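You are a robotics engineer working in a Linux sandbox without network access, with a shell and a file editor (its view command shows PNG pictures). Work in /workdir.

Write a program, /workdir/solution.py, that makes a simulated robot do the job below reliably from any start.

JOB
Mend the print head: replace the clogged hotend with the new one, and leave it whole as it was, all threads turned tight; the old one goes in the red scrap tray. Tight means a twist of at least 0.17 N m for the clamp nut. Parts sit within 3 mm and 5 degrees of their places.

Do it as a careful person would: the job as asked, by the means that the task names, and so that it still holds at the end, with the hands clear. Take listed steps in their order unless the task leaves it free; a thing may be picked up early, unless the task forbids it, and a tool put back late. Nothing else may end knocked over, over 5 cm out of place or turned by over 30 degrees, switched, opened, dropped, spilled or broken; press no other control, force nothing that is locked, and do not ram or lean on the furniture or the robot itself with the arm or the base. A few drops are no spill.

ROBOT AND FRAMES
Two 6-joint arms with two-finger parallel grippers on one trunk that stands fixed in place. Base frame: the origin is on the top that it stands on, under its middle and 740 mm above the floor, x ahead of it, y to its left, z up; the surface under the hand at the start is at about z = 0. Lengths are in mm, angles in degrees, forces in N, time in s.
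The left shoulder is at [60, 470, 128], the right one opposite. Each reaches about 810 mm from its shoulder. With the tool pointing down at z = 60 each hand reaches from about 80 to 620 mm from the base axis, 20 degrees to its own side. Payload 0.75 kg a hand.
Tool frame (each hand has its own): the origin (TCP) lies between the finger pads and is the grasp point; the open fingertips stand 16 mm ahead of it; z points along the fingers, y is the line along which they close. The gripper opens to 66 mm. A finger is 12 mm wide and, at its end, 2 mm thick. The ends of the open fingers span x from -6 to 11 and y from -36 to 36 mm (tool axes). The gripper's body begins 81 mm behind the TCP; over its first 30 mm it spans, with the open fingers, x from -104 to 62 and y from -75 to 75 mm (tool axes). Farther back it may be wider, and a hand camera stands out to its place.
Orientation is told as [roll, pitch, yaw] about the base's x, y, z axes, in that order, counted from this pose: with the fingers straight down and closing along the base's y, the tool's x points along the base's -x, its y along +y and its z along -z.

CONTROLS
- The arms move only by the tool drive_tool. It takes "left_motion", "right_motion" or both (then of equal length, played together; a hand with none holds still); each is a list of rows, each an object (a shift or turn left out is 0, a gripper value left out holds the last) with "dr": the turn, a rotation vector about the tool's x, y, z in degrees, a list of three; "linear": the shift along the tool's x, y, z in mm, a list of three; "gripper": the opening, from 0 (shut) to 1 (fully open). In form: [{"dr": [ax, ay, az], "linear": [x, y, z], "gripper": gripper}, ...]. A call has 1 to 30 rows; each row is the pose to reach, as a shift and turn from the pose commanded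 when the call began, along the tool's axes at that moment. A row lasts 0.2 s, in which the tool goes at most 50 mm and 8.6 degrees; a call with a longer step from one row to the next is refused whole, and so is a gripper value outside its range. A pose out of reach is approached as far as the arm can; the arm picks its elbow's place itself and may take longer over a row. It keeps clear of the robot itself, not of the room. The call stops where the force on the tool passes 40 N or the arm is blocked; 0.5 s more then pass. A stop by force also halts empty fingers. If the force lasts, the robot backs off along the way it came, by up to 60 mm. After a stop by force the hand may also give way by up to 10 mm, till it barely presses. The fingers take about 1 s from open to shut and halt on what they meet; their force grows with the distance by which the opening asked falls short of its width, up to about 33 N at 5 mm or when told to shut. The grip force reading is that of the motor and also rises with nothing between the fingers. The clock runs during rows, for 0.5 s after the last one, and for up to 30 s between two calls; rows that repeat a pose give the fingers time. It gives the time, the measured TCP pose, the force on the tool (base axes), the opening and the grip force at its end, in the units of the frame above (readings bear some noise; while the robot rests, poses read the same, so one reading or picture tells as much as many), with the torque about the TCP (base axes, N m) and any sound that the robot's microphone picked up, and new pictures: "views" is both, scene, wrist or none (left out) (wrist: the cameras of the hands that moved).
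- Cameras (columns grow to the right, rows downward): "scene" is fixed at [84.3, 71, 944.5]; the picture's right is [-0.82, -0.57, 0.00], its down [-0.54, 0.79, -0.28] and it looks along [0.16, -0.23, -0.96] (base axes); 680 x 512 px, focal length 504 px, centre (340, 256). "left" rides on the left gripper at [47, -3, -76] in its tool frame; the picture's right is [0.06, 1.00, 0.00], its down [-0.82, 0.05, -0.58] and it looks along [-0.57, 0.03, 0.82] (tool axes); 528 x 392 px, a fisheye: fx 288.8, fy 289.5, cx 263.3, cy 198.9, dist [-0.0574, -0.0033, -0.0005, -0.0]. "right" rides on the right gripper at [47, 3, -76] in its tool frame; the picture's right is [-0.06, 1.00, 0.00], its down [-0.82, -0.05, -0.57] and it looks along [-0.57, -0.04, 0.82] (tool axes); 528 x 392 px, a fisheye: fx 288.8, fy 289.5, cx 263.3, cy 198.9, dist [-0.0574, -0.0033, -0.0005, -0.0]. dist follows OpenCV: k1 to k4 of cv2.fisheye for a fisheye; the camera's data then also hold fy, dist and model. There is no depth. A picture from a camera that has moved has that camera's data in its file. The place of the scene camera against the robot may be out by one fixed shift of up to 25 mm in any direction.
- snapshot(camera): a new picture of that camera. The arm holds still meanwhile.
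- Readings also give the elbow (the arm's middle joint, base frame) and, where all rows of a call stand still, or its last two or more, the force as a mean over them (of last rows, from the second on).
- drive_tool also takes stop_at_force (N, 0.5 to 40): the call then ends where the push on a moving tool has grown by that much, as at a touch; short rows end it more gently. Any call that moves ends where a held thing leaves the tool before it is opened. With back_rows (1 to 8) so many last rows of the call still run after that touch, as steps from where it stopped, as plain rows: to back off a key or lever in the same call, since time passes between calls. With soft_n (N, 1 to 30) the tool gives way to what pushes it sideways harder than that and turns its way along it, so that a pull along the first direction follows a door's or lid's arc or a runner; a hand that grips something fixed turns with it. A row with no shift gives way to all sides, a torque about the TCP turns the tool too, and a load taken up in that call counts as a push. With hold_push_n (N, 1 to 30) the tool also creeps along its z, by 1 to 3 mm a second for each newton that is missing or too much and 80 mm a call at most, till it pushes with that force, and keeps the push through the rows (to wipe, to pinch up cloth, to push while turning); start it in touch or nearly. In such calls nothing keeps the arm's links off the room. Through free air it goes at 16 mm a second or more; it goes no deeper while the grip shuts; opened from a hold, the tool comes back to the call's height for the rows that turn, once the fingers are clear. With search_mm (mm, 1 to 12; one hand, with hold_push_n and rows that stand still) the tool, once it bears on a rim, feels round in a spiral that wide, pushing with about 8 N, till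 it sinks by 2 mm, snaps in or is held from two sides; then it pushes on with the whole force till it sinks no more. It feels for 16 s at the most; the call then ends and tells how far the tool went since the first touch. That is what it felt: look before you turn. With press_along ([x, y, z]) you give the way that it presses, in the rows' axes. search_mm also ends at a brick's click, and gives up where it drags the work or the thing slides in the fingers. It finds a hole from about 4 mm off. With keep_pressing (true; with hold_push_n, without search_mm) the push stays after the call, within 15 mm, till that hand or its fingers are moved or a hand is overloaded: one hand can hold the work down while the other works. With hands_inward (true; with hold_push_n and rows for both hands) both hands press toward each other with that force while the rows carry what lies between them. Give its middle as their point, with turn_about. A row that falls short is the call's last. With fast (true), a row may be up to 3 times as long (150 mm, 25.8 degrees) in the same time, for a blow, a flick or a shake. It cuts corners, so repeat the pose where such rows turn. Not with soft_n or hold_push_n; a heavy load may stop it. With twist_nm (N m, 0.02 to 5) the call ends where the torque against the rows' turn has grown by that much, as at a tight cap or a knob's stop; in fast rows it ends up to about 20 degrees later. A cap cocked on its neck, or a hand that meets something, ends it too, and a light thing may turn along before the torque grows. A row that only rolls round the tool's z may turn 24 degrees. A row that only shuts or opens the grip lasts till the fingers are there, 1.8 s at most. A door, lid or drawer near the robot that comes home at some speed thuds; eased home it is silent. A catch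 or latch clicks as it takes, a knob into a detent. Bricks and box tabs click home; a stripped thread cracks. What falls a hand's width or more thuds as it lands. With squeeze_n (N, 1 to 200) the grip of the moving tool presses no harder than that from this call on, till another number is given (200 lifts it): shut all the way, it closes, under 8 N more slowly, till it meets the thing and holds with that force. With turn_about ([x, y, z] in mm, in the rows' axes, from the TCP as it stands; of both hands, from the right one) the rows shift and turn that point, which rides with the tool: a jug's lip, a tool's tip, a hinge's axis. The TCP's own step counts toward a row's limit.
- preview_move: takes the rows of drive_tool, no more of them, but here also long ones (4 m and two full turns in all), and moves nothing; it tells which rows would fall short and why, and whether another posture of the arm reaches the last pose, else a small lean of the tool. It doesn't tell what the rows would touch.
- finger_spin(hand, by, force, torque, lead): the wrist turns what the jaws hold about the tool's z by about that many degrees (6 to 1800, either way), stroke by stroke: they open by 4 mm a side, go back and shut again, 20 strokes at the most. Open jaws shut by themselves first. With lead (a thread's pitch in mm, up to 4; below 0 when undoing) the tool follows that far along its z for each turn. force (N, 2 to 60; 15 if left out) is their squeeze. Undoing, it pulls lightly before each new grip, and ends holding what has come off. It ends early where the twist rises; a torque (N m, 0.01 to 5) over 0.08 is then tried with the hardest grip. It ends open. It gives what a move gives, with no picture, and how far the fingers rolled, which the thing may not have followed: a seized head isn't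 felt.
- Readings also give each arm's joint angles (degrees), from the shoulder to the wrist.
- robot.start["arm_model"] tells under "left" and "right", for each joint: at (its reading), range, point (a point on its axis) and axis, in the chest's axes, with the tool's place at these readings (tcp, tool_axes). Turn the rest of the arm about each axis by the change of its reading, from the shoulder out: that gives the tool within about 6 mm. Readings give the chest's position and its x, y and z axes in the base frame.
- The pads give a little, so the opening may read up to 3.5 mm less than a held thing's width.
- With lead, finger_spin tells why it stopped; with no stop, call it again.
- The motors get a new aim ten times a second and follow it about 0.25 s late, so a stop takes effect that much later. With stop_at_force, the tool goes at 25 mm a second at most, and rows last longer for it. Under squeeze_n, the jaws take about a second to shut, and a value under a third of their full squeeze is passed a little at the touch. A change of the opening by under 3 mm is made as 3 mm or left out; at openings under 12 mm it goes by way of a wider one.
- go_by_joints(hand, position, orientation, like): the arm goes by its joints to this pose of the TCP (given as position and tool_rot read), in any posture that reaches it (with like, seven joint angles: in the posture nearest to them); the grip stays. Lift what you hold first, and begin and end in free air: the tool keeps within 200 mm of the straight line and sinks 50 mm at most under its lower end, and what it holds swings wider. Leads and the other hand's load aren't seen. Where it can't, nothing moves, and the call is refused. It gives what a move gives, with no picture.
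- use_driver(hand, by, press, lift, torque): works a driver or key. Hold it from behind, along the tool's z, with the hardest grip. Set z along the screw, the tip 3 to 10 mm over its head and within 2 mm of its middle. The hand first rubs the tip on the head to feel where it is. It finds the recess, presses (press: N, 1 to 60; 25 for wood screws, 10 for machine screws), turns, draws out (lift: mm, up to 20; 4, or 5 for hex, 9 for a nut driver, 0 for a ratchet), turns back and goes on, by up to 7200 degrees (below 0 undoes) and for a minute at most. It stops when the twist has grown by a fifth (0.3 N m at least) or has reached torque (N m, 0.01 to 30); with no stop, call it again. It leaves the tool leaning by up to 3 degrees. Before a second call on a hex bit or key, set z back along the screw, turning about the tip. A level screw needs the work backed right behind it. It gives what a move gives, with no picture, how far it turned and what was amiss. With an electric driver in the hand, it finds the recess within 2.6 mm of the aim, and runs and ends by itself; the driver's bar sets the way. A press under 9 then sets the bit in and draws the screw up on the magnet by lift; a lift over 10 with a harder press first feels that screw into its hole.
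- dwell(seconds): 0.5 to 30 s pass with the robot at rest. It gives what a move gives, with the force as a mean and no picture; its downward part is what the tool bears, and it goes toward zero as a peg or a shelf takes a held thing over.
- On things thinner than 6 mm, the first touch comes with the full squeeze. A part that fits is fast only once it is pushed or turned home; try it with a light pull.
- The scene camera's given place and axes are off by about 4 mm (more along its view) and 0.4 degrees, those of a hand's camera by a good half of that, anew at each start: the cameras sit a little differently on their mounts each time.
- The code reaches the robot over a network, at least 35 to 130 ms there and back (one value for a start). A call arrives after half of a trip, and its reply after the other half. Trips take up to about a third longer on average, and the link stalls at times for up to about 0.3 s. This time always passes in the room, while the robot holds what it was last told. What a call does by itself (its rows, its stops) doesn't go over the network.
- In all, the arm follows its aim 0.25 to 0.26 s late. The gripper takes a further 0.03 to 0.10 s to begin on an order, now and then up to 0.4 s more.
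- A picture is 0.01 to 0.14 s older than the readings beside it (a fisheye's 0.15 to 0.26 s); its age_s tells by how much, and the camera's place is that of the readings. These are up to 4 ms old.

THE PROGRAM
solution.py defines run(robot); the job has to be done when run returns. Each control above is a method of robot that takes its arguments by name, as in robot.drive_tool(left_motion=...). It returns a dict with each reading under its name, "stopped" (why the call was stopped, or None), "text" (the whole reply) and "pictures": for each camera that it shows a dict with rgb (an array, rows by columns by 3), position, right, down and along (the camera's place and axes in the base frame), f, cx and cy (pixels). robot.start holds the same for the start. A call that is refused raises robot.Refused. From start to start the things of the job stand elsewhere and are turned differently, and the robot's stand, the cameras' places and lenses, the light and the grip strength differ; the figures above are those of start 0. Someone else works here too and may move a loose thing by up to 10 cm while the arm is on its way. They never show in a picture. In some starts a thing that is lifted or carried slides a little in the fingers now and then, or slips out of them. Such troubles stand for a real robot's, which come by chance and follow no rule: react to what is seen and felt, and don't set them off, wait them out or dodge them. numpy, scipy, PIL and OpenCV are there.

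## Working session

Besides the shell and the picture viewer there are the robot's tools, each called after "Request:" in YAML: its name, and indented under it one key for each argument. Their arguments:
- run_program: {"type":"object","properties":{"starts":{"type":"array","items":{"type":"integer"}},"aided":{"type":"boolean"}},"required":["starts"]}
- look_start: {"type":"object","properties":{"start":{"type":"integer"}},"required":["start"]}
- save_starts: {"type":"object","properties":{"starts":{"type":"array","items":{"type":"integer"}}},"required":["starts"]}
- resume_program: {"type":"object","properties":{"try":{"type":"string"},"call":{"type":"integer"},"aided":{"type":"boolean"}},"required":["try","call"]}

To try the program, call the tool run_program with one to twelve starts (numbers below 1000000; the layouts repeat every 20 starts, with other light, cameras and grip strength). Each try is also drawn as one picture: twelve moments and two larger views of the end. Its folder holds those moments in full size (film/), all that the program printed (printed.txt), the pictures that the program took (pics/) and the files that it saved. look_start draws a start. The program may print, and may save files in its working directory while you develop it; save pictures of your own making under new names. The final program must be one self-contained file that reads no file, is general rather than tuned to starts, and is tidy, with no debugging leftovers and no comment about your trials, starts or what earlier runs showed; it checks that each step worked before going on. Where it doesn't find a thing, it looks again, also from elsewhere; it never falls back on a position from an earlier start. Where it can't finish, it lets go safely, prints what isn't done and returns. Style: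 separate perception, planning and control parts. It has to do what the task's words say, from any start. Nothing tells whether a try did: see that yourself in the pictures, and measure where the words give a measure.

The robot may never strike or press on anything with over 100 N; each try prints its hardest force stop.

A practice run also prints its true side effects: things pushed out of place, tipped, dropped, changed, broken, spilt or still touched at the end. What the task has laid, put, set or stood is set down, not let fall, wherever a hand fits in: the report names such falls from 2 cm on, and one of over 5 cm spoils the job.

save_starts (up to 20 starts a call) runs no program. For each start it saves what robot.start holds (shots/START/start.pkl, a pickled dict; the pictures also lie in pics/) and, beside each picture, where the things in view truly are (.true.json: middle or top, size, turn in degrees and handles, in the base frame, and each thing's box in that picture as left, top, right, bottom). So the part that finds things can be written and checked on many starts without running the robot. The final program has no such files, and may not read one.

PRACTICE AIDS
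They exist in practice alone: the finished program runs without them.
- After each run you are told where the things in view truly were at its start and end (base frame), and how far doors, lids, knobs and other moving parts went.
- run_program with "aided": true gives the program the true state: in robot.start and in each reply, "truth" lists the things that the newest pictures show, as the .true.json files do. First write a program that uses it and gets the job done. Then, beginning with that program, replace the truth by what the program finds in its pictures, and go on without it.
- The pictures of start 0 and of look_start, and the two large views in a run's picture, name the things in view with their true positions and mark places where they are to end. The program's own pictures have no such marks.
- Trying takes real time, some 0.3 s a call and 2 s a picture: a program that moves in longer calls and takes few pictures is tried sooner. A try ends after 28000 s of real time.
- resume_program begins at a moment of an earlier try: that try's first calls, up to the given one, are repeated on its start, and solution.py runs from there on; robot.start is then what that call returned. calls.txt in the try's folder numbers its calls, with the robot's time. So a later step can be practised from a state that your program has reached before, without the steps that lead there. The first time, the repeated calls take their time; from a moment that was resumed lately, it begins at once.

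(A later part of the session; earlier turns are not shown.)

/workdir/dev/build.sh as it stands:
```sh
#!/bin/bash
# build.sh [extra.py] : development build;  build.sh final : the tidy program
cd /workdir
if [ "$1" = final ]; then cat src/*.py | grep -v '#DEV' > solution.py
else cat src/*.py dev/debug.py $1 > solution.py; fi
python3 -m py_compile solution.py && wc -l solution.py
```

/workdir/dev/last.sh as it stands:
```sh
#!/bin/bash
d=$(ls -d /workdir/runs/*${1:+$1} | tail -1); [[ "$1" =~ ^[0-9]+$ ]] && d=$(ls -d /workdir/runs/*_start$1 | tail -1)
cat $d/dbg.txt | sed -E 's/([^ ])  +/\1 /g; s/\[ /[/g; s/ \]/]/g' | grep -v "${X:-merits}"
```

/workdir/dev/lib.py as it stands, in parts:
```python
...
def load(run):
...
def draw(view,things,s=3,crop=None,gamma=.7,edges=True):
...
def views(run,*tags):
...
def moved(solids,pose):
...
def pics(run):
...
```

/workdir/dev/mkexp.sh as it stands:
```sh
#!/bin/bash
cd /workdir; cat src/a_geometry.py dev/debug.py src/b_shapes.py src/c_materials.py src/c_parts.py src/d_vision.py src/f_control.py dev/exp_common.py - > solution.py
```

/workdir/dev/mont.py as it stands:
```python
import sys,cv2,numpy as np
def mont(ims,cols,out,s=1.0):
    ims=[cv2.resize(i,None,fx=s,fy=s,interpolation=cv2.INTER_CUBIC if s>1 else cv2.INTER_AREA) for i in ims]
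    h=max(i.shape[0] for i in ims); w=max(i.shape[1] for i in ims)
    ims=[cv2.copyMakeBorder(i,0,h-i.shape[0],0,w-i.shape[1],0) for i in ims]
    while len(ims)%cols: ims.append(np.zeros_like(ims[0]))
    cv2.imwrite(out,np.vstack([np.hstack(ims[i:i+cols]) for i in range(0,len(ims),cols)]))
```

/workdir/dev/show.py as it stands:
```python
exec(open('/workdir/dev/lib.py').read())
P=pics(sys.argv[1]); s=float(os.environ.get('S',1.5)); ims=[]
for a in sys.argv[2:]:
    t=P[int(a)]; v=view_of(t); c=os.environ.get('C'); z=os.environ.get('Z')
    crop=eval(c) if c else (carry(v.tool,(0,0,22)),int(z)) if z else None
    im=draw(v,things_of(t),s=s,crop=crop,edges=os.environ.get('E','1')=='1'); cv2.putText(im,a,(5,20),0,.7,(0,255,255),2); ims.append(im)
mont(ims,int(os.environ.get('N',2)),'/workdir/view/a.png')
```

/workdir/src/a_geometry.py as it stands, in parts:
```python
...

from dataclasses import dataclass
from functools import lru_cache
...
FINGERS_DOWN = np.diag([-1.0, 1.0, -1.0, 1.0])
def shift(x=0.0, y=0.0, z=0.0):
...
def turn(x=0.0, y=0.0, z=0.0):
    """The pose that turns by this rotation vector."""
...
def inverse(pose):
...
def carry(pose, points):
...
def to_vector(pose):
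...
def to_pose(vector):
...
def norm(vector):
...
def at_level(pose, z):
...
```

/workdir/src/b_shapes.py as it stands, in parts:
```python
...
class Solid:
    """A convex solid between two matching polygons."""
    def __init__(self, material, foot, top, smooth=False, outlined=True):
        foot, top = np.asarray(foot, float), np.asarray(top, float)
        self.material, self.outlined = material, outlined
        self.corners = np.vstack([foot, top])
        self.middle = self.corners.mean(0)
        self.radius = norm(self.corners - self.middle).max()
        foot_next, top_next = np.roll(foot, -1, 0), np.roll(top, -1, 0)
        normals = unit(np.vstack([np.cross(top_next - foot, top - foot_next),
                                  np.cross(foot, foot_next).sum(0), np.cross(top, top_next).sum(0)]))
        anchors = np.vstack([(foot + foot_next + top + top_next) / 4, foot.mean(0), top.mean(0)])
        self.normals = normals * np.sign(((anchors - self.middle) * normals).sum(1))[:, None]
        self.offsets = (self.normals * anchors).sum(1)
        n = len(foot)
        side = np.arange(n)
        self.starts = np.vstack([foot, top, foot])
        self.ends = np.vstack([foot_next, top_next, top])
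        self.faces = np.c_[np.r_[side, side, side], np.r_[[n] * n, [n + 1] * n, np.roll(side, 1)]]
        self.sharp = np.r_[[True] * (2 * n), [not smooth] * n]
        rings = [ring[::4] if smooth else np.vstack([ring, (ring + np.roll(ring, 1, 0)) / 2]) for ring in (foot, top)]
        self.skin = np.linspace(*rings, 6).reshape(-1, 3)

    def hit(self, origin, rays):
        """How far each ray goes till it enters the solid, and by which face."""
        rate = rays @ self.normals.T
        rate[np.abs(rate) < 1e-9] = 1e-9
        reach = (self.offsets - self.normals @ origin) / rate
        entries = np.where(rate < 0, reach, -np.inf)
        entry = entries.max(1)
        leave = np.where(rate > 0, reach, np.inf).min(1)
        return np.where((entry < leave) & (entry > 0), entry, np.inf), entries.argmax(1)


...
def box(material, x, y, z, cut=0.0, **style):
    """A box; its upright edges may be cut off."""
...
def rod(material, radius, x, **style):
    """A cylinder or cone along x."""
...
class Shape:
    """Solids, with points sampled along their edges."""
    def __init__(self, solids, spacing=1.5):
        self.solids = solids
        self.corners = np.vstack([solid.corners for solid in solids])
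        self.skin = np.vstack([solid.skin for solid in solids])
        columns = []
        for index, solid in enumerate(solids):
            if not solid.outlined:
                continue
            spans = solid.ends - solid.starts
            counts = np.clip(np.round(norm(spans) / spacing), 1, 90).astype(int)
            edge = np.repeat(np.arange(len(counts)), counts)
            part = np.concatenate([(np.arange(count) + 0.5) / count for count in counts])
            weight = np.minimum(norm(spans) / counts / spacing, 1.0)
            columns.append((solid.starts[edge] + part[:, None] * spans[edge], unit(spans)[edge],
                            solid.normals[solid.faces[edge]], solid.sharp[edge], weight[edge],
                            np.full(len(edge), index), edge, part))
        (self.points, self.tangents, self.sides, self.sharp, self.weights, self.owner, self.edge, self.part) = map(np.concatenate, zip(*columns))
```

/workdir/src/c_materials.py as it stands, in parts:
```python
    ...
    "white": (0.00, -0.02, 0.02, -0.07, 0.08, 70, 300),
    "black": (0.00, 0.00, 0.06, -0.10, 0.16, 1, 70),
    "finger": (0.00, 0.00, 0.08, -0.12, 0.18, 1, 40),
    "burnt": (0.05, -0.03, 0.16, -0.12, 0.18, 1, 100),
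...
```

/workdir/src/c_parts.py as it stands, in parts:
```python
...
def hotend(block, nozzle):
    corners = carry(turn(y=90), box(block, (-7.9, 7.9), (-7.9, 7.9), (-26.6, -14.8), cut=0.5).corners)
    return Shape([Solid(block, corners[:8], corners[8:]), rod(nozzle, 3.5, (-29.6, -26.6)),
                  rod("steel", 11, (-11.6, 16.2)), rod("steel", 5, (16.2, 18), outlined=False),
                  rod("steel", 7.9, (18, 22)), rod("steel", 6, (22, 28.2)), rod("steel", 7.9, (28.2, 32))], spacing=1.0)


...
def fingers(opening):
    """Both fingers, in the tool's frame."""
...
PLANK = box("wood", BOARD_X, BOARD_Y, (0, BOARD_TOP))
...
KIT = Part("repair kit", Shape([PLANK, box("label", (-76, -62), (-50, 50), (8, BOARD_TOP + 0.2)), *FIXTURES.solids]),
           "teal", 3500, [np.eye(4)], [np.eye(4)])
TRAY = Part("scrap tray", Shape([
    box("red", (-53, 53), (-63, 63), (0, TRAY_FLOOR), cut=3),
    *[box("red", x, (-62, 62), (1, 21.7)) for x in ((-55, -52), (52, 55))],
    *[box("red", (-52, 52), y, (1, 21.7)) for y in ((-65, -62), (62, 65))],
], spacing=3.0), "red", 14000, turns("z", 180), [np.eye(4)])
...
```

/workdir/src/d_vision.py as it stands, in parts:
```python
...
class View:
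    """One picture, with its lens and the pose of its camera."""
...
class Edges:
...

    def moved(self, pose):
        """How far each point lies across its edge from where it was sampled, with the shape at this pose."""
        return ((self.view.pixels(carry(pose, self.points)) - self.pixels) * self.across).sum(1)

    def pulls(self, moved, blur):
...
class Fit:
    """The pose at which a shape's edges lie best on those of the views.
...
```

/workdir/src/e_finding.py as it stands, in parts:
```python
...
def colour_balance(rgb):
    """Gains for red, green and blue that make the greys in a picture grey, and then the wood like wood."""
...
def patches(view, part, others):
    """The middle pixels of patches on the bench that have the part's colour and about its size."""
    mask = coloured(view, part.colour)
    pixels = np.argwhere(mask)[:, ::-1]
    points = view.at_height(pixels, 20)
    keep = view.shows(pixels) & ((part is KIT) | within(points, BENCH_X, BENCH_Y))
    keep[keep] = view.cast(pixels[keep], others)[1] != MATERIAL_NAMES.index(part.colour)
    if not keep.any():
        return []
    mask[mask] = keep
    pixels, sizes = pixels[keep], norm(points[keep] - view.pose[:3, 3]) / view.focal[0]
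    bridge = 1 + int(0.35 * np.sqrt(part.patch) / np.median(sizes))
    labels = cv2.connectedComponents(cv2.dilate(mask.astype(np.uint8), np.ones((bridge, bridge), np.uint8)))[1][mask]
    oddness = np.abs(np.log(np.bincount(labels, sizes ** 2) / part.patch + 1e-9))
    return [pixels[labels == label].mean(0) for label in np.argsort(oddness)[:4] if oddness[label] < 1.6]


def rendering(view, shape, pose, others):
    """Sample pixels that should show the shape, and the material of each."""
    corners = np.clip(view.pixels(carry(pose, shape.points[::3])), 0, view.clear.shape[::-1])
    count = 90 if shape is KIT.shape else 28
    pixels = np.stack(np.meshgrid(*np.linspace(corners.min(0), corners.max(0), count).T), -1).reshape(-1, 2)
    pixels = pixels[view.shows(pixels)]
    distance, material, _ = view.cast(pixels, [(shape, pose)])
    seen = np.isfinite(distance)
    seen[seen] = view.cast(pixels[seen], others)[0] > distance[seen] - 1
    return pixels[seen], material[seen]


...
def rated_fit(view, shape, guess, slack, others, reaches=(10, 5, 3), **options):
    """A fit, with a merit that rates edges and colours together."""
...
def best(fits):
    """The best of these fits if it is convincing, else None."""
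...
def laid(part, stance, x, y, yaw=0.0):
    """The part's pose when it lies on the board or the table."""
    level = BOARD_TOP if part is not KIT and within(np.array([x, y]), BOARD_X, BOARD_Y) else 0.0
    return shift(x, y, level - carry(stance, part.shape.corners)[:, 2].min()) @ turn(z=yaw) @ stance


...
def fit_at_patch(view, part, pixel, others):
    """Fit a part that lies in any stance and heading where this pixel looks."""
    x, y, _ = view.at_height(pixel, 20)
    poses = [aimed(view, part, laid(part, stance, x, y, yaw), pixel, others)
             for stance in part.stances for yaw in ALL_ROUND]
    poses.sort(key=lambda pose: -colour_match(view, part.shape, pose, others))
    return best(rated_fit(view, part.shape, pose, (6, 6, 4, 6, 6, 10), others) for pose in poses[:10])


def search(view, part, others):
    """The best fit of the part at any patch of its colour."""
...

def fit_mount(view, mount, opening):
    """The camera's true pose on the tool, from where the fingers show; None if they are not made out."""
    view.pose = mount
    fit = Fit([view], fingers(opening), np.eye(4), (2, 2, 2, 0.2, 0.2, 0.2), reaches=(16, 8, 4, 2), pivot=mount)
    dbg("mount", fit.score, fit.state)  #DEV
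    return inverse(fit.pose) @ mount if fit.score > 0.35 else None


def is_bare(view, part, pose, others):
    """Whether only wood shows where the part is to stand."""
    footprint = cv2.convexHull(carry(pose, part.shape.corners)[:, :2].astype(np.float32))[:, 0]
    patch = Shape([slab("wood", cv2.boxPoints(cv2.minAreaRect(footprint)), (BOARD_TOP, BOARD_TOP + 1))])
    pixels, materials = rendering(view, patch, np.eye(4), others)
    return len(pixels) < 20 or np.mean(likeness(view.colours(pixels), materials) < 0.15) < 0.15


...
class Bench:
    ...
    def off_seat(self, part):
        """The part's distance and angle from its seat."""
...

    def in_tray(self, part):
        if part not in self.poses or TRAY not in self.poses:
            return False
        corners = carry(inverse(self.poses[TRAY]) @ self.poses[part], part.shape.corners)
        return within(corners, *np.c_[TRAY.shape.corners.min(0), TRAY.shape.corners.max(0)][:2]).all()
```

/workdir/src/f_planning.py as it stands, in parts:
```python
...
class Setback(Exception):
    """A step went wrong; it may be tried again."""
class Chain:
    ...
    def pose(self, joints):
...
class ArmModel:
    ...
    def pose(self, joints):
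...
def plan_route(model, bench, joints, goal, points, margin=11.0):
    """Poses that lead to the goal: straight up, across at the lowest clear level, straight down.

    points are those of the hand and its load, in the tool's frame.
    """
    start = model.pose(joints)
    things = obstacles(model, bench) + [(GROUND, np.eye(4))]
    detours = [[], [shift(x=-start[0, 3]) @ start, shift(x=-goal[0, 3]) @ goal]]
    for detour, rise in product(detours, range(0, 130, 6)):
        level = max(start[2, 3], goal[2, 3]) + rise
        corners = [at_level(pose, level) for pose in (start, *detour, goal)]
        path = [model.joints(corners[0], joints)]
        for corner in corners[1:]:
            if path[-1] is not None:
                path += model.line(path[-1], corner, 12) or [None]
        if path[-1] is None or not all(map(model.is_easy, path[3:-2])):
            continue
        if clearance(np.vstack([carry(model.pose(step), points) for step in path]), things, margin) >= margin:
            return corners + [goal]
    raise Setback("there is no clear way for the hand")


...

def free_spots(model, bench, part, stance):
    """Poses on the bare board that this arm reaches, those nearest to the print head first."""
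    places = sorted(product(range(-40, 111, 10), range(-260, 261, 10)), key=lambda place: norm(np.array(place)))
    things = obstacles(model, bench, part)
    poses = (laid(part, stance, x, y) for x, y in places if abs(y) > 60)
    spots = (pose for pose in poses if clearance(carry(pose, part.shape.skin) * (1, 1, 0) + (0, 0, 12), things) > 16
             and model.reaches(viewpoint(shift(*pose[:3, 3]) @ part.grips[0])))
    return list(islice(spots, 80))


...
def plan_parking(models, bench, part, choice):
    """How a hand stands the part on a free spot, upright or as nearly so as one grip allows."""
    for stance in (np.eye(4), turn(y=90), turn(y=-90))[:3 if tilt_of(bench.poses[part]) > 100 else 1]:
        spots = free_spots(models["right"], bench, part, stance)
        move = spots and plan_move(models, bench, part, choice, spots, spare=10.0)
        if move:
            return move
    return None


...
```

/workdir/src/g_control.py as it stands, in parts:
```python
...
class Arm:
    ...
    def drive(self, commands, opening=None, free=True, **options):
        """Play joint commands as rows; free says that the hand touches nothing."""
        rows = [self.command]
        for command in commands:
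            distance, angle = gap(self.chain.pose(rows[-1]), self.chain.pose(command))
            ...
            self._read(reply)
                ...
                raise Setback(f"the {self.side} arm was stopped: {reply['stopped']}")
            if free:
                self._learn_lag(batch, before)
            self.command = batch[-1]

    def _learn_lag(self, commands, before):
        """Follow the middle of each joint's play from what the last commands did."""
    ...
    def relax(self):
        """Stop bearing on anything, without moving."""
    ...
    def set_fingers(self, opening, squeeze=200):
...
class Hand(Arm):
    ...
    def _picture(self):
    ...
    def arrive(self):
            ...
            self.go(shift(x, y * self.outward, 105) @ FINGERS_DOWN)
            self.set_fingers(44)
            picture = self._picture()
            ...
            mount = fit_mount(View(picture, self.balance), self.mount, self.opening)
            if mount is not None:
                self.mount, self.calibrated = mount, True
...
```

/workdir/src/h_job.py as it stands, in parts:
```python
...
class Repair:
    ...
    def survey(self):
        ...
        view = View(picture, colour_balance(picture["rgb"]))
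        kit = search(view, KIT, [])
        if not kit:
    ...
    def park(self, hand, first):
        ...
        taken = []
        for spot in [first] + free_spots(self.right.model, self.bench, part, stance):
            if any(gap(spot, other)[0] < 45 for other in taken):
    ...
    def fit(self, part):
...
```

```bash
cd /workdir && cat > dev/sub.py <<'E'
def sub(f,*pairs):
    s=open('/workdir/src/'+f).read()
    for a,b in zip(pairs[::2],pairs[1::2]):
        assert s.count(a)==1,(f,s.count(a),a)
        s=s.replace(a,b)
    open('/workdir/src/'+f,'w').write(s)
def between(f,a,b,new):
    s=open('/workdir/src/'+f).read(); i=s.index(a); j=s.index(b,i) if b else len(s)
    open('/workdir/src/'+f,'w').write(s[:i]+new+s[j:])
E
python3 - <<'E'
exec(open('dev/sub.py').read())
sub('a_geometry.py','import dataclass','import dataclass, replace')
sub('b_shapes.py','        self.material, self.outlined = material, outlined\n','        self.material, self.smooth, self.outlined = material, smooth, outlined\n',
'    def hit(self','''    def moved(self, pose):
        return Solid(self.material, *np.split(carry(pose, self.corners), 2), self.smooth, self.outlined)

    def hit(self''',
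'''                            np.full(len(edge), index), edge, part))
        (self.points, self.tangents, self.sides, self.sharp, self.weights, self.owner, self.edge, self.part) = map(np.concatenate, zip(*columns))

''','''                            ))
        self.points, self.tangents, self.sides, self.sharp, self.weights = map(np.concatenate, zip(*columns))
''','weight[edge],\n                            ))','weight[edge]))')
sub('c_parts.py','''    corners = carry(turn(y=90), box(block, (-7.9, 7.9), (-7.9, 7.9), (-26.6, -14.8), cut=0.5).corners)
    return Shape([Solid(block, corners[:8], corners[8:]), rod(nozzle, 3.5, (-29.6, -26.6)),
''','''    return Shape([box(block, (-7.9, 7.9), (-7.9, 7.9), (-26.6, -14.8), cut=0.5).moved(turn(y=90)),
                  rod(nozzle, 3.5, (-29.6, -26.6)),
''')
sub('e_finding.py','((part is KIT) | within','((part.name == KIT.name) | within','90 if shape is KIT.shape else 28','90 if PLANK in shape.solids else 28','if part is not KIT and','if part.name != KIT.name and',
'    def in_tray(','''    def kit_as_built(self):
        """The kit together with the parts that sit in the print head."""
        solids = [solid.moved(pose) for part, pose in self.poses.items() for solid in part.shape.solids
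                  if part is KIT or part is not TRAY and self.off_seat(part)[0] < 10]
        return replace(KIT, shape=Shape(solids))

    def in_tray(''')
sub('f_planning.py','''def free_spots(model, bench, part, stance):
    """Poses on the bare board that this arm reaches, those nearest to the print head first."""
    places = sorted(product(range(-40, 111, 10), range(-260, 261, 10)), key=lambda place: norm(np.array(place)))''',
'''def free_spots(model, bench, part, stance, near):
    """Poses on the bare board that this arm reaches, the nearest first."""
    places = sorted(product(range(-40, 111, 10), range(-260, 261, 10)), key=lambda place: norm(np.subtract(place, near)))''',
'''        spots = free_spots(models["right"], bench, part, stance)''','''        spots = free_spots(models["right"], bench, part, stance, (0, 80 if bench.poses[part][1, 3] > 45 else -80))''')
sub('h_job.py','search(view, KIT, [])','search(view, self.bench.kit_as_built(), [])','self.bench, part, stance):','self.bench, part, stance, first[:2, 3]):')
E
dev/build.sh
```

```text
1618 solution.py
```

Request:
run_program:
  starts: [4]
  aided: true

```text
start 4: the program ran to its end; ended at 7 s after 5 calls; force stops 0; side effects: none; picture: runs/018_start4/film.png
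truly, at the start (base frame, mm): new hotend middle [194.0, 54.0, 20.0], turned -68.0 degrees; hotend clamp middle [240.0, -105.0, 38.0], turned -90.0 degrees; clamp nut middle [240.0, -123.0, 52.0], turned -90.0 degrees; fan shroud middle [209.0, -105.0, 37.0], turned -90.0 degrees; clogged hotend middle [215.0, -105.0, 31.0], turned -90.0 degrees; red scrap tray top [230.0, -295.0, 13.0], turned -90.0 degrees; print head carriage middle [247.0, -105.0, 30.0], turned -90.0 degrees; repair kit board middle [270.0, -105.0, 8.0], turned -90.0 degrees; red scrap tray middle [230.0, -295.0, 20.0], turned -90.0 degrees; print head leaflet middle [528.0, -240.0, 133.0], turned -87.0 degrees; yellow towel middle [325.0, 389.0, 25.0], its own corners [[355.0, 489.0, 8.0], [255.0, 408.0, 1.0], [299.0, 268.0, 3.0], [374.0, 436.0, 15.0]], 20% lying open
truly, at the end (base frame, mm): new hotend middle [194.0, 53.0, 20.0], turned -68.0 degrees; hotend clamp middle [240.0, -105.0, 38.0], turned -90.0 degrees; clamp nut middle [240.0, -123.0, 52.0], turned -90.0 degrees; fan shroud middle [209.0, -105.0, 37.0], turned -90.0 degrees; clogged hotend middle [215.0, -105.0, 31.0], turned -90.0 degrees; red scrap tray top [230.0, -295.0, 13.0], turned -90.0 degrees; yellow towel middle [325.0, 389.0, 25.0], its own corners [[355.0, 489.0, 8.0], [255.0, 408.0, 1.0], [299.0, 268.0, 3.0], [374.0, 436.0, 15.0]], 20% lying open; red scrap tray middle [230.0, -295.0, 20.0], turned -90.0 degrees; print head leaflet middle [528.0, -240.0, 133.0], turned -87.0 degrees; print head carriage middle [247.0, -105.0, 30.0], turned -90.0 degrees; repair kit board middle [270.0, -105.0, 8.0], turned -90.0 degrees
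there is no clear way for the hand
```

```bash
cd /workdir && dev/last.sh | cut -c1-170 | head -150
```

```text
== STEP 0
  scene 0
  spot scrap tray 0.56 48.08 [-9.8 -189.31 7.65 5.34 0.93 179.65]
  spot new hotend 0.55 57.16 [-45.61 158.51 19.68 -0.72 1.07 21.84]
state 0 t 6.40
== STEP 1
SETBACK there is no clear way for the hand
```

```bash
cd /workdir && python3 - <<'E'
exec(open('dev/sub.py').read())
sub('f_planning.py','''        level = max(start[2, 3], goal[2, 3]) + rise
        corners = [at_level(pose, level) for pose in (start, *detour, goal)]''','''        level = min(start[2, 3], goal[2, 3]) + rise
        corners = [at_level(pose, max(pose[2, 3], level)) for pose in (start, *detour, goal)]''')
sub('e_finding.py','''    return best(rated_fit(view, part.shape, pose, (6, 6, 4, 6, 6, 10), others) for pose in poses[:10])''',
'''    slack = (6, 6, 4, 6, 6, 10) if part.grips else (12, 12, 12, 0.6, 0.6, 10)
    return best(rated_fit(view, part.shape, pose, slack, others) for pose in poses[:10])''')
E
dev/build.sh; wc -l src/*.py dev/debug.py
```

```text
1619 solution.py
  101 src/a_geometry.py
   93 src/b_shapes.py
   26 src/c_materials.py
  135 src/c_parts.py
  209 src/d_vision.py
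  182 src/e_finding.py
  277 src/f_planning.py
  266 src/g_control.py
  290 src/h_job.py
   40 dev/debug.py
 1619 total
```

Request:
run_program:
  starts: [4]
  aided: true

```text
start 4: the program ran to its end; ended at 48 s after 29 calls; force stops 1, the hardest at 45 N; side effects: none; picture: runs/019_start4/film.png
truly, at the start (base frame, mm): new hotend middle [194.0, 54.0, 20.0], turned -68.0 degrees; hotend clamp middle [240.0, -105.0, 38.0], turned -90.0 degrees; clamp nut middle [240.0, -123.0, 52.0], turned -90.0 degrees; fan shroud middle [209.0, -105.0, 37.0], turned -90.0 degrees; clogged hotend middle [215.0, -105.0, 31.0], turned -90.0 degrees; red scrap tray top [230.0, -295.0, 13.0], turned -90.0 degrees; print head carriage middle [247.0, -105.0, 30.0], turned -90.0 degrees; repair kit board middle [270.0, -105.0, 8.0], turned -90.0 degrees; red scrap tray middle [230.0, -295.0, 20.0], turned -90.0 degrees; print head leaflet middle [528.0, -240.0, 133.0], turned -87.0 degrees; yellow towel middle [325.0, 389.0, 25.0], its own corners [[355.0, 489.0, 8.0], [255.0, 408.0, 1.0], [299.0, 268.0, 3.0], [374.0, 436.0, 15.0]], 20% lying open
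truly, at the end (base frame, mm): new hotend middle [194.0, 54.0, 20.0], turned -68.0 degrees; hotend clamp middle [240.0, -105.0, 38.0], turned -90.0 degrees; clamp nut middle [240.0, -123.0, 52.0], turned -90.0 degrees; fan shroud middle [209.0, -105.0, 37.0], turned -90.0 degrees; clogged hotend middle [215.0, -104.0, 31.0], turned -91.0 degrees; red scrap tray top [230.0, -295.0, 13.0], turned -90.0 degrees; print head carriage middle [247.0, -105.0, 30.0], turned -90.0 degrees; repair kit board middle [270.0, -105.0, 8.0], turned -90.0 degrees; red scrap tray middle [230.0, -295.0, 20.0], turned -90.0 degrees; print head leaflet middle [528.0, -240.0, 133.0], turned -87.0 degrees
the left arm was stopped: stopped in row 2 (left hand): the force on the tool passed its limit at 45 N (the readings are from after the stop); the commanded pose is now the measured one
```

```bash
cd /workdir && dev/last.sh | cut -c1-170 | head -150
```

```text
== STEP 0
  scene 0
  spot scrap tray 0.55 56.67 [-9.87 -190.13 9.05 0.1 0.1 179.83]
  spot new hotend 0.56 57.63 [-45.66 158.97 19.74 -0.95 1.08 21.65]
state 0 t 6.40
== STEP 1
  look left 1 t 21.20 0.41 200.62 [14.67 10.95 3.79 0.81 1.65 0.53]
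mount 0.48 [-0.36 2.15 -7.87 0.06 0.1 -0.35]
  look left 2 t 30.20 0.62 352.84 [-2.84 -0.56 7.68 -0.33 -0.28 0.23]
  look left 3 t 37.50 0.47 153.99 [4.74 -6.83 8.13 -0.94 0.98 0.46]
  look left 4 t 40.30 0.57 109.44 [-0.29 0.39 -0.19 -0.01 0.21 0.02]
   settle 4 [0.15 3.48 -10.74 1.68 0.17 0.07]
   lower 11.20 [-0.26 -1.48 13.71 -0.34 0.32 0.34] [-0.3 -1.4 26.6]
   lower 8.70 [-0.24 -1.15 13.58 -0.38 0.13 0.14] [0.7 0.7 26.]
   push 8 [-0.03 0.03 -0.07 -0. -0.41 -0.15] [3.2 -4.7 33.6]
!! 48.10 None stopped in row 2 (left hand): the force on the tool passed its limit at 45 N (the readings are from after the stop); the commanded pose is now the measured 
SETBACK the left arm was stopped: stopped in row 2 (left hand): the force on the tool passed its limit at 45 N (the readings are from after the stop); the commanded pose 
```

```bash
cd /workdir && S=1.7 python3 dev/show.py - 1 2 3 4; ls runs/019_start4/pics | head -30
```

```text
000_left.json
000_left.png
000_right.json
000_right.png
000_scene.json
000_scene.png
001_right.json
001_right.png
002_left.json
002_left.png
006_scene.json
006_scene.png
010_left.json
010_left.png
014_left.json
014_left.png
017_left.json
017_left.png
022_left.json
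022_left.png
025_left.json
025_left.png
```

View /workdir/view/a.png

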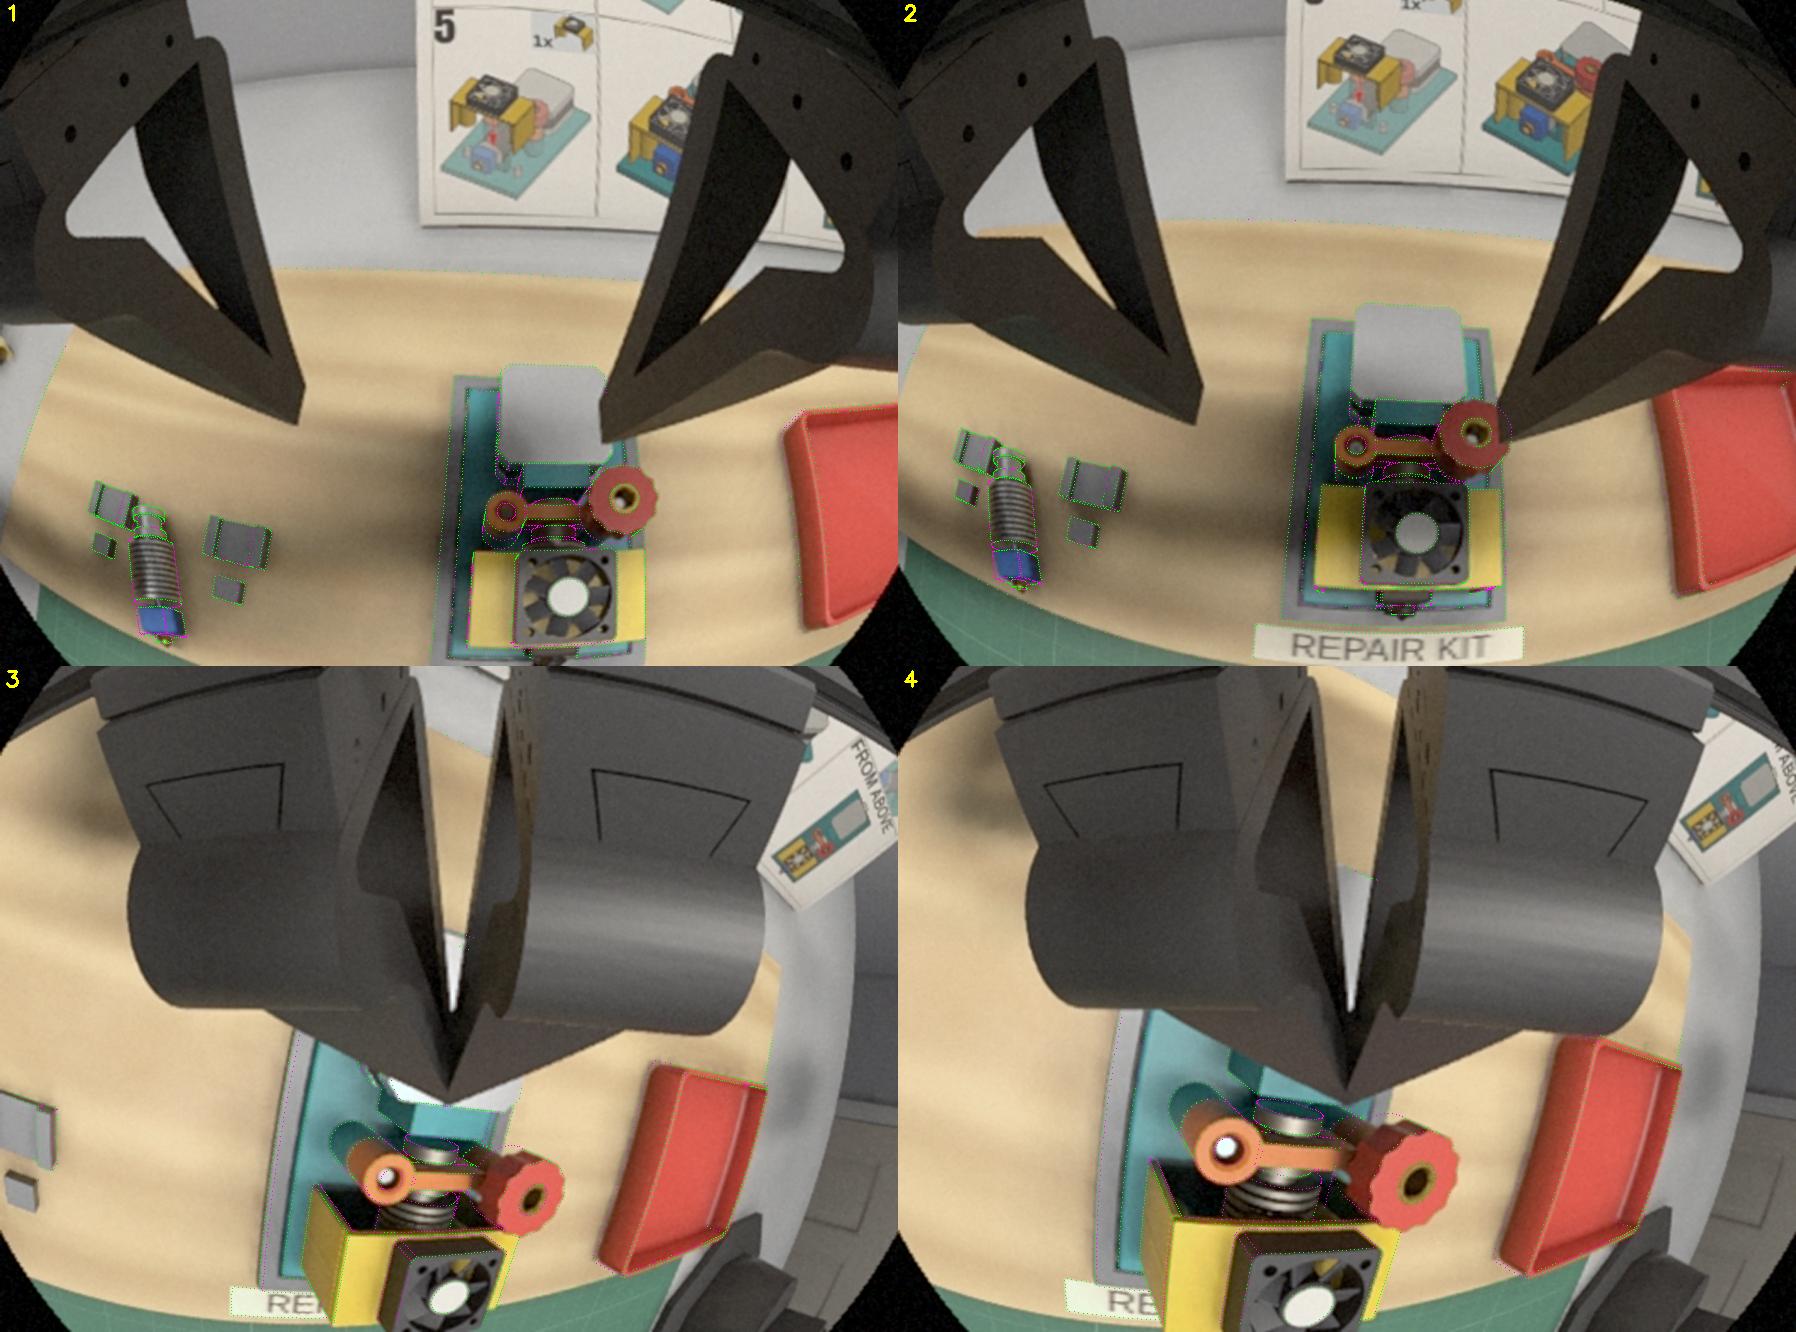

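```bash
cd /workdir && cat > /tmp/a.py <<'E'
exec(open('/workdir/dev/lib.py').read())
T=load('019_start4')
for t in T:
    if t['kind']=='drive' and t['side']=='left': r=t['reply']; print(r['time'],r['left_position'],r['left_gripper_width'],r['left_finger_force'],r['left_contact_force'])
st=T[0]['start']
def tool(r,s):
    told=shift(*r[s+'_position']); told[:3,:3]=Rotation.from_euler('xyz',r[s+'_tool_rot'],degrees=True).as_matrix(); return told@FINGERS_DOWN
m=inverse(tool(st,'left'))@View(st['pictures']['left']).told; print(to_vector(m), to_vector(pics('-')[1]['mount']))
ims=[]
for n,w in (('010',66),('014',44),('017',66),('025',0)):
    p=dict(st['pictures']['left']); p['rgb']=cv2.imread(f'runs/019_start4/pics/{n}_left.png')[...,::-1]; v=View(p,colour_balance(p['rgb'])); v.pose=m
    f=Fit([v],fingers(w),np.eye(4),(2,2,2,.2,.2,.2),reaches=(16,8,4,2),pivot=m); print(n,f.score,f.state)
    ims.append(draw(v,[(fingers(w),f.pose)],s=1.7))
mont(ims,2,'view/a.png')
E
python3 /tmp/a.py; cat runs/019_start4/pics/014_left.json
```

```text
4.0 [256.3, 468.4, 228.7] 66.1 0.1 [2.0, -0.3, 0.4]
19.8 [244.9, -40.8, 132.5] 66.1 0.1 [-1.9, 5.6, -2.0]
21.2 [245.1, -69.6, 122.6] 66.1 0.1 [1.3, -2.3, 1.8]
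25.4 [268.0, -1.9, 94.6] 66.1 0.1 [3.8, -5.8, 0.4]
26.7 [267.8, -1.6, 94.8] 44.0 0.1 [2.6, -5.0, 0.0]
28.2 [267.7, -1.2, 94.6] 66.1 0.1 [2.4, -5.6, -0.1]
30.2 [229.2, -83.7, 112.8] 66.1 0.0 [-1.0, 5.7, -1.3]
34.4 [295.2, -26.1, 106.1] 66.1 0.1 [4.4, -3.9, -1.1]
36.1 [295.0, -25.9, 106.3] 0.0 25.4 [2.3, -2.2, -0.5]
37.5 [283.1, -79.0, 72.7] 0.0 26.1 [-1.8, 4.2, 0.4]
40.3 [270.9, -102.3, 54.6] 0.0 25.4 [-3.0, 4.5, 3.5]
41.2 [270.9, -102.8, 54.5] 0.0 26.1 [1.1, -0.5, 5.3]
42.1 [270.5, -102.4, 54.3] 0.0 26.0 [0.4, -1.2, 12.6]
42.9 [270.2, -101.5, 54.2] 0.0 26.0 [-0.7, 0.6, 15.6]
43.6 [270.1, -101.4, 54.2] 0.0 25.9 [1.3, -1.7, 20.6]
44.4 [270.2, -101.3, 54.0] 0.0 25.7 [4.4, -7.6, 26.6]
45.2 [270.0, -99.5, 54.1] 0.0 25.6 [-0.3, -1.4, 26.6]
46.0 [270.0, -99.2, 54.0] 0.0 26.0 [0.7, 0.7, 26.0]
47.0 [269.9, -99.2, 54.0] 0.0 25.3 [3.2, -4.7, 33.6]
48.1 [270.4, -99.6, 57.3] 0.0 0.2 [-0.2, 0.6, 0.1]
[ 46.43  -0.8  -76.6  -27.98 -26.39  83.5 ] [ 46.43  -0.8  -76.6  -27.98 -26.39  83.5 ]
010 0.570905725768011 [ 1.86 -0.5   2.78  0.21 -0.08  0.03]
014 0.4770381540437194 [-0.36  2.16 -7.88  0.07  0.1  -0.35]
017 0.5291924075974428 [ 1.86 -0.53  2.78  0.18 -0.08  0.05]
025 0.542780732045937 [ 2.41  0.83 -0.45  0.01  0.05 -0.06]
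{"position": [223.4, -2.4, 172.8], "right": [-0.0743, 0.9972, -0.0078], "down": [0.8324, 0.0662, 0.5502], "along": [0.5491, 0.0344, -0.835], "f": 288.8, "cx": 263.3, "cy": 198.9, "fy": 289.5, "dist": [-0.0574, -0.0033, -0.0005, -0.0], "model": "fisheye", "age_s": 0.17}
```

View /workdir/view/a.png

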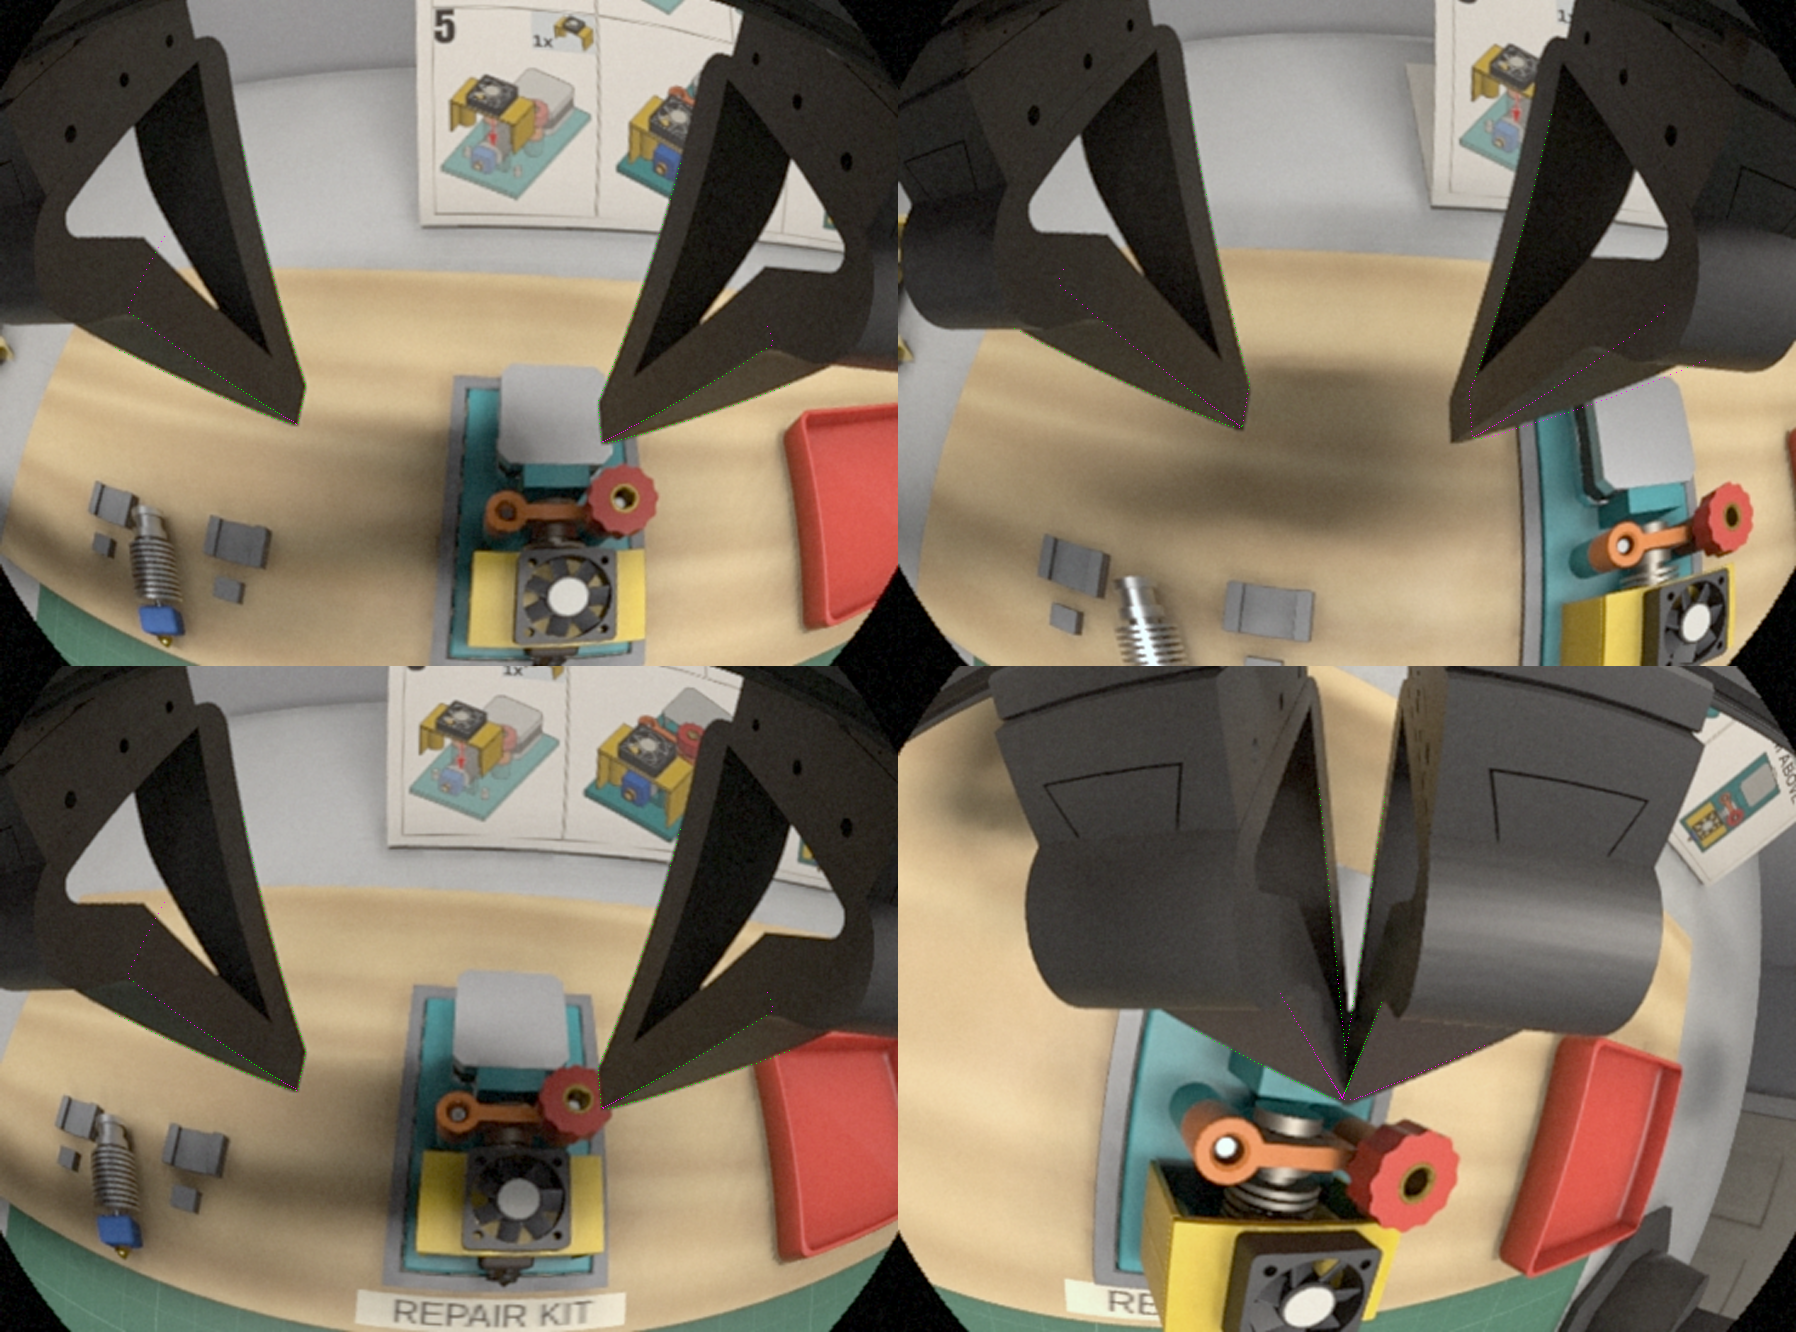

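```bash
cd /workdir && python3 - <<'E'
exec(open('dev/sub.py').read())
sub('c_materials.py','0.18, 1, 40)','0.18, 1, 75)','0.16, 1, 70)','0.16, 1, 90)')
between('e_finding.py','def fit_mount','def is_bare','''def fit_mount(views, mount):
    """The camera's true pose on the tool, from views of the fingers by their opening; None if these disagree."""
    found = []
    for opening, view in views.items():
        view.pose = mount
        fits = [Fit([view], fingers(opening), np.eye(4), (2, 2, 2, 0.2, 0.2, 0.2), (), (10, 5, 2), mount, shift(x, y))
                for x, y in product((0, -3, 3), repeat=2)]
        found.append(max(fits, key=lambda fit: fit.score))
        dbg("mount", opening, found[-1].score, found[-1].state)  #DEV
    states = np.array([fit.state for fit in found])
    if min(fit.score for fit in found) < 0.35 or np.ptp(states, axis=0).max() > 1.5:
        return None
    return mount @ inverse(to_pose(states.mean(0)))


''')
between('g_control.py','            self.set_fingers(44)','            if mount is not None','''            views = {}
            for opening in (44, 66):
                self.set_fingers(opening)
                picture = self._picture()
                self.balance = colour_balance(picture["rgb"])
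                views[self.opening] = View(picture, self.balance)
            mount = fit_mount(views, self.mount)
''')
sub('g_control.py','''            if free:
                self._learn_lag(batch, before)
            self.command = batch[-1]
''','''            bumped = free and self.force[2] > 10
            if free and not bumped:
                self._learn_lag(batch, before)
            self.command = batch[-1]
            if bumped:
                self.relax()
                raise Setback(f"the {self.side} hand met something")
''')
E
cat > /tmp/a.py <<'E'
exec(open('/workdir/dev/lib.py').read())
def tool(r,s):
    told=shift(*r[s+'_position']); told[:3,:3]=Rotation.from_euler('xyz',r[s+'_tool_rot'],degrees=True).as_matrix(); return told@FINGERS_DOWN
def dbg(*a): print('%.2f'%a[2],a[3],end='  ')
for n in range(20):
    st=pickle.load(open(f'shots/{n}/start.pkl','rb'))
    for s in ('left','right'):
        p=st['pictures'][s]; m=inverse(tool(st,s))@View(p).told
        fit_mount({st[s+'_gripper_width']:View(p,colour_balance(p['rgb']))},m)
    print()
E
python3 /tmp/a.py; dev/build.sh
```

```text
0.78 [ 2.1   4.06  0.21  0.05 -0.04  0.09]  0.83 [-0.43 -0.49  0.3   0.17 -0.06  0.09]  
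0.85 [ 1.07  1.28 -4.07  0.3  -0.07 -0.03]  0.86 [ 1.41  1.08 -0.35  0.17  0.02  0.  ]  
0.80 [ 2.67 -0.54 -1.94  0.17  0.01 -0.07]  0.84 [-2.24 -2.03 -1.85  0.03 -0.05 -0.03]  
0.89 [ 4.17 -0.62  4.56  0.19 -0.06 -0.02]  0.85 [ 1.15  0.46  1.77  0.23 -0.01 -0.09]  
0.80 [ 1.84 -0.49  2.94  0.23 -0.08  0.04]  0.88 [-1.41 -1.03 -2.61  0.09  0.04  0.04]  
0.83 [-0.75  1.48  0.82  0.11 -0.08  0.21]  0.86 [ 0.75 -1.01 -0.05  0.25 -0.03 -0.14]  
0.79 [ 1.35 -0.11  0.21 -0.06  0.04 -0.09]  0.86 [ 0.08 -0.38  0.2   0.25 -0.05 -0.15]  
0.84 [ 3.08  0.55 -1.82  0.24 -0.1  -0.15]  0.88 [ 0.93  0.76 -2.71  0.03  0.05 -0.2 ]  
0.84 [ 5.92  2.73  0.49  0.06 -0.    0.16]  0.83 [ 2.12  0.92 -1.63  0.12  0.05 -0.06]  
0.83 [ 0.83  1.85 -3.04  0.15 -0.09 -0.08]  0.83 [ 1.17  0.37  2.91  0.14  0.01 -0.04]  
0.81 [ 3.94 -0.57 -2.22  0.27 -0.01 -0.02]  0.83 [-0.64  0.91 -0.88  0.06  0.08  0.04]  
0.85 [ 0.03  3.02 -2.    0.16 -0.07  0.03]  0.83 [-1.41 -0.12 -4.99  0.36 -0.1  -0.09]  
0.85 [ 3.89  1.13  3.83  0.16 -0.03 -0.09]  0.81 [ 1.05  1.28 -0.53  0.09  0.05 -0.35]  
0.83 [ 2.29 -1.01 -0.53  0.2  -0.14  0.22]  0.81 [ 1.17  0.97 -1.49  0.22  0.08 -0.04]  
0.84 [ 3.06 -0.56 -2.83  0.23  0.04  0.14]  0.79 [ 2.33  2.68 -3.94  0.08  0.18  0.1 ]  
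0.88 [ 0.63  0.8   0.28  0.18 -0.12 -0.22]  0.87 [-0.14  0.61  1.31  0.18 -0.01 -0.1 ]  
0.81 [-0.09  2.25 -1.4   0.12 -0.2   0.02]  0.82 [ 0.99  0.33 -3.63  0.24  0.02 -0.05]  
0.86 [ 1.57  2.2  -0.28  0.26 -0.    0.19]  0.85 [ 1.45 -1.17 -0.45  0.24  0.06 -0.18]  
0.76 [ 2.36  2.88  0.11  0.17 -0.08  0.16]  0.85 [ 0.37 -0.44  0.11  0.16 -0.06 -0.13]  
0.84 [ 4.86 -0.18 -2.34  0.16 -0.04  0.02]  0.81 [ 1.01  1.2   0.22  0.04 -0.04  0.02]  
1633 solution.py
```

Request:
run_program:
  starts: [4]
  aided: true

```text
start 4: the program ran to its end; ended at 324 s after 258 calls; force stops 0; side effects: printhead clamp is still touched; picture: runs/020_start4/film.png
truly, at the start (base frame, mm): new hotend middle [194.0, 54.0, 20.0], turned -68.0 degrees; hotend clamp middle [240.0, -105.0, 38.0], turned -90.0 degrees; clamp nut middle [240.0, -123.0, 52.0], turned -90.0 degrees; fan shroud middle [209.0, -105.0, 37.0], turned -90.0 degrees; clogged hotend middle [215.0, -105.0, 31.0], turned -90.0 degrees; red scrap tray top [230.0, -295.0, 13.0], turned -90.0 degrees; print head carriage middle [247.0, -105.0, 30.0], turned -90.0 degrees; repair kit board middle [270.0, -105.0, 8.0], turned -90.0 degrees; red scrap tray middle [230.0, -295.0, 20.0], turned -90.0 degrees; print head leaflet middle [528.0, -240.0, 133.0], turned -87.0 degrees; yellow towel middle [325.0, 389.0, 25.0], its own corners [[355.0, 489.0, 8.0], [255.0, 408.0, 1.0], [299.0, 268.0, 3.0], [374.0, 436.0, 15.0]], 20% lying open
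truly, at the end (base frame, mm): new hotend middle [195.0, 55.0, 20.0], turned -68.0 degrees; hotend clamp middle [285.0, -279.0, 48.0], turned -90.0 degrees; clamp nut middle [239.0, -181.0, 16.0], turned 74.0 degrees; fan shroud middle [325.0, -193.0, 31.0], turned -91.0 degrees; clogged hotend middle [216.0, -103.0, 31.0], turned -91.0 degrees; red scrap tray top [231.0, -293.0, 13.0], turned -90.0 degrees; red scrap tray middle [231.0, -293.0, 20.0], turned -90.0 degrees; print head carriage middle [248.0, -104.0, 30.0], turned -90.0 degrees; repair kit board middle [271.0, -103.0, 8.0], turned -90.0 degrees; yellow towel middle [325.0, 389.0, 25.0], its own corners [[355.0, 489.0, 8.0], [255.0, 408.0, 1.0], [299.0, 268.0, 3.0], [374.0, 436.0, 15.0]], 20% lying open; print head leaflet middle [528.0, -240.0, 133.0], turned -87.0 degrees
the hotend clamp is not made out between the fingers
```

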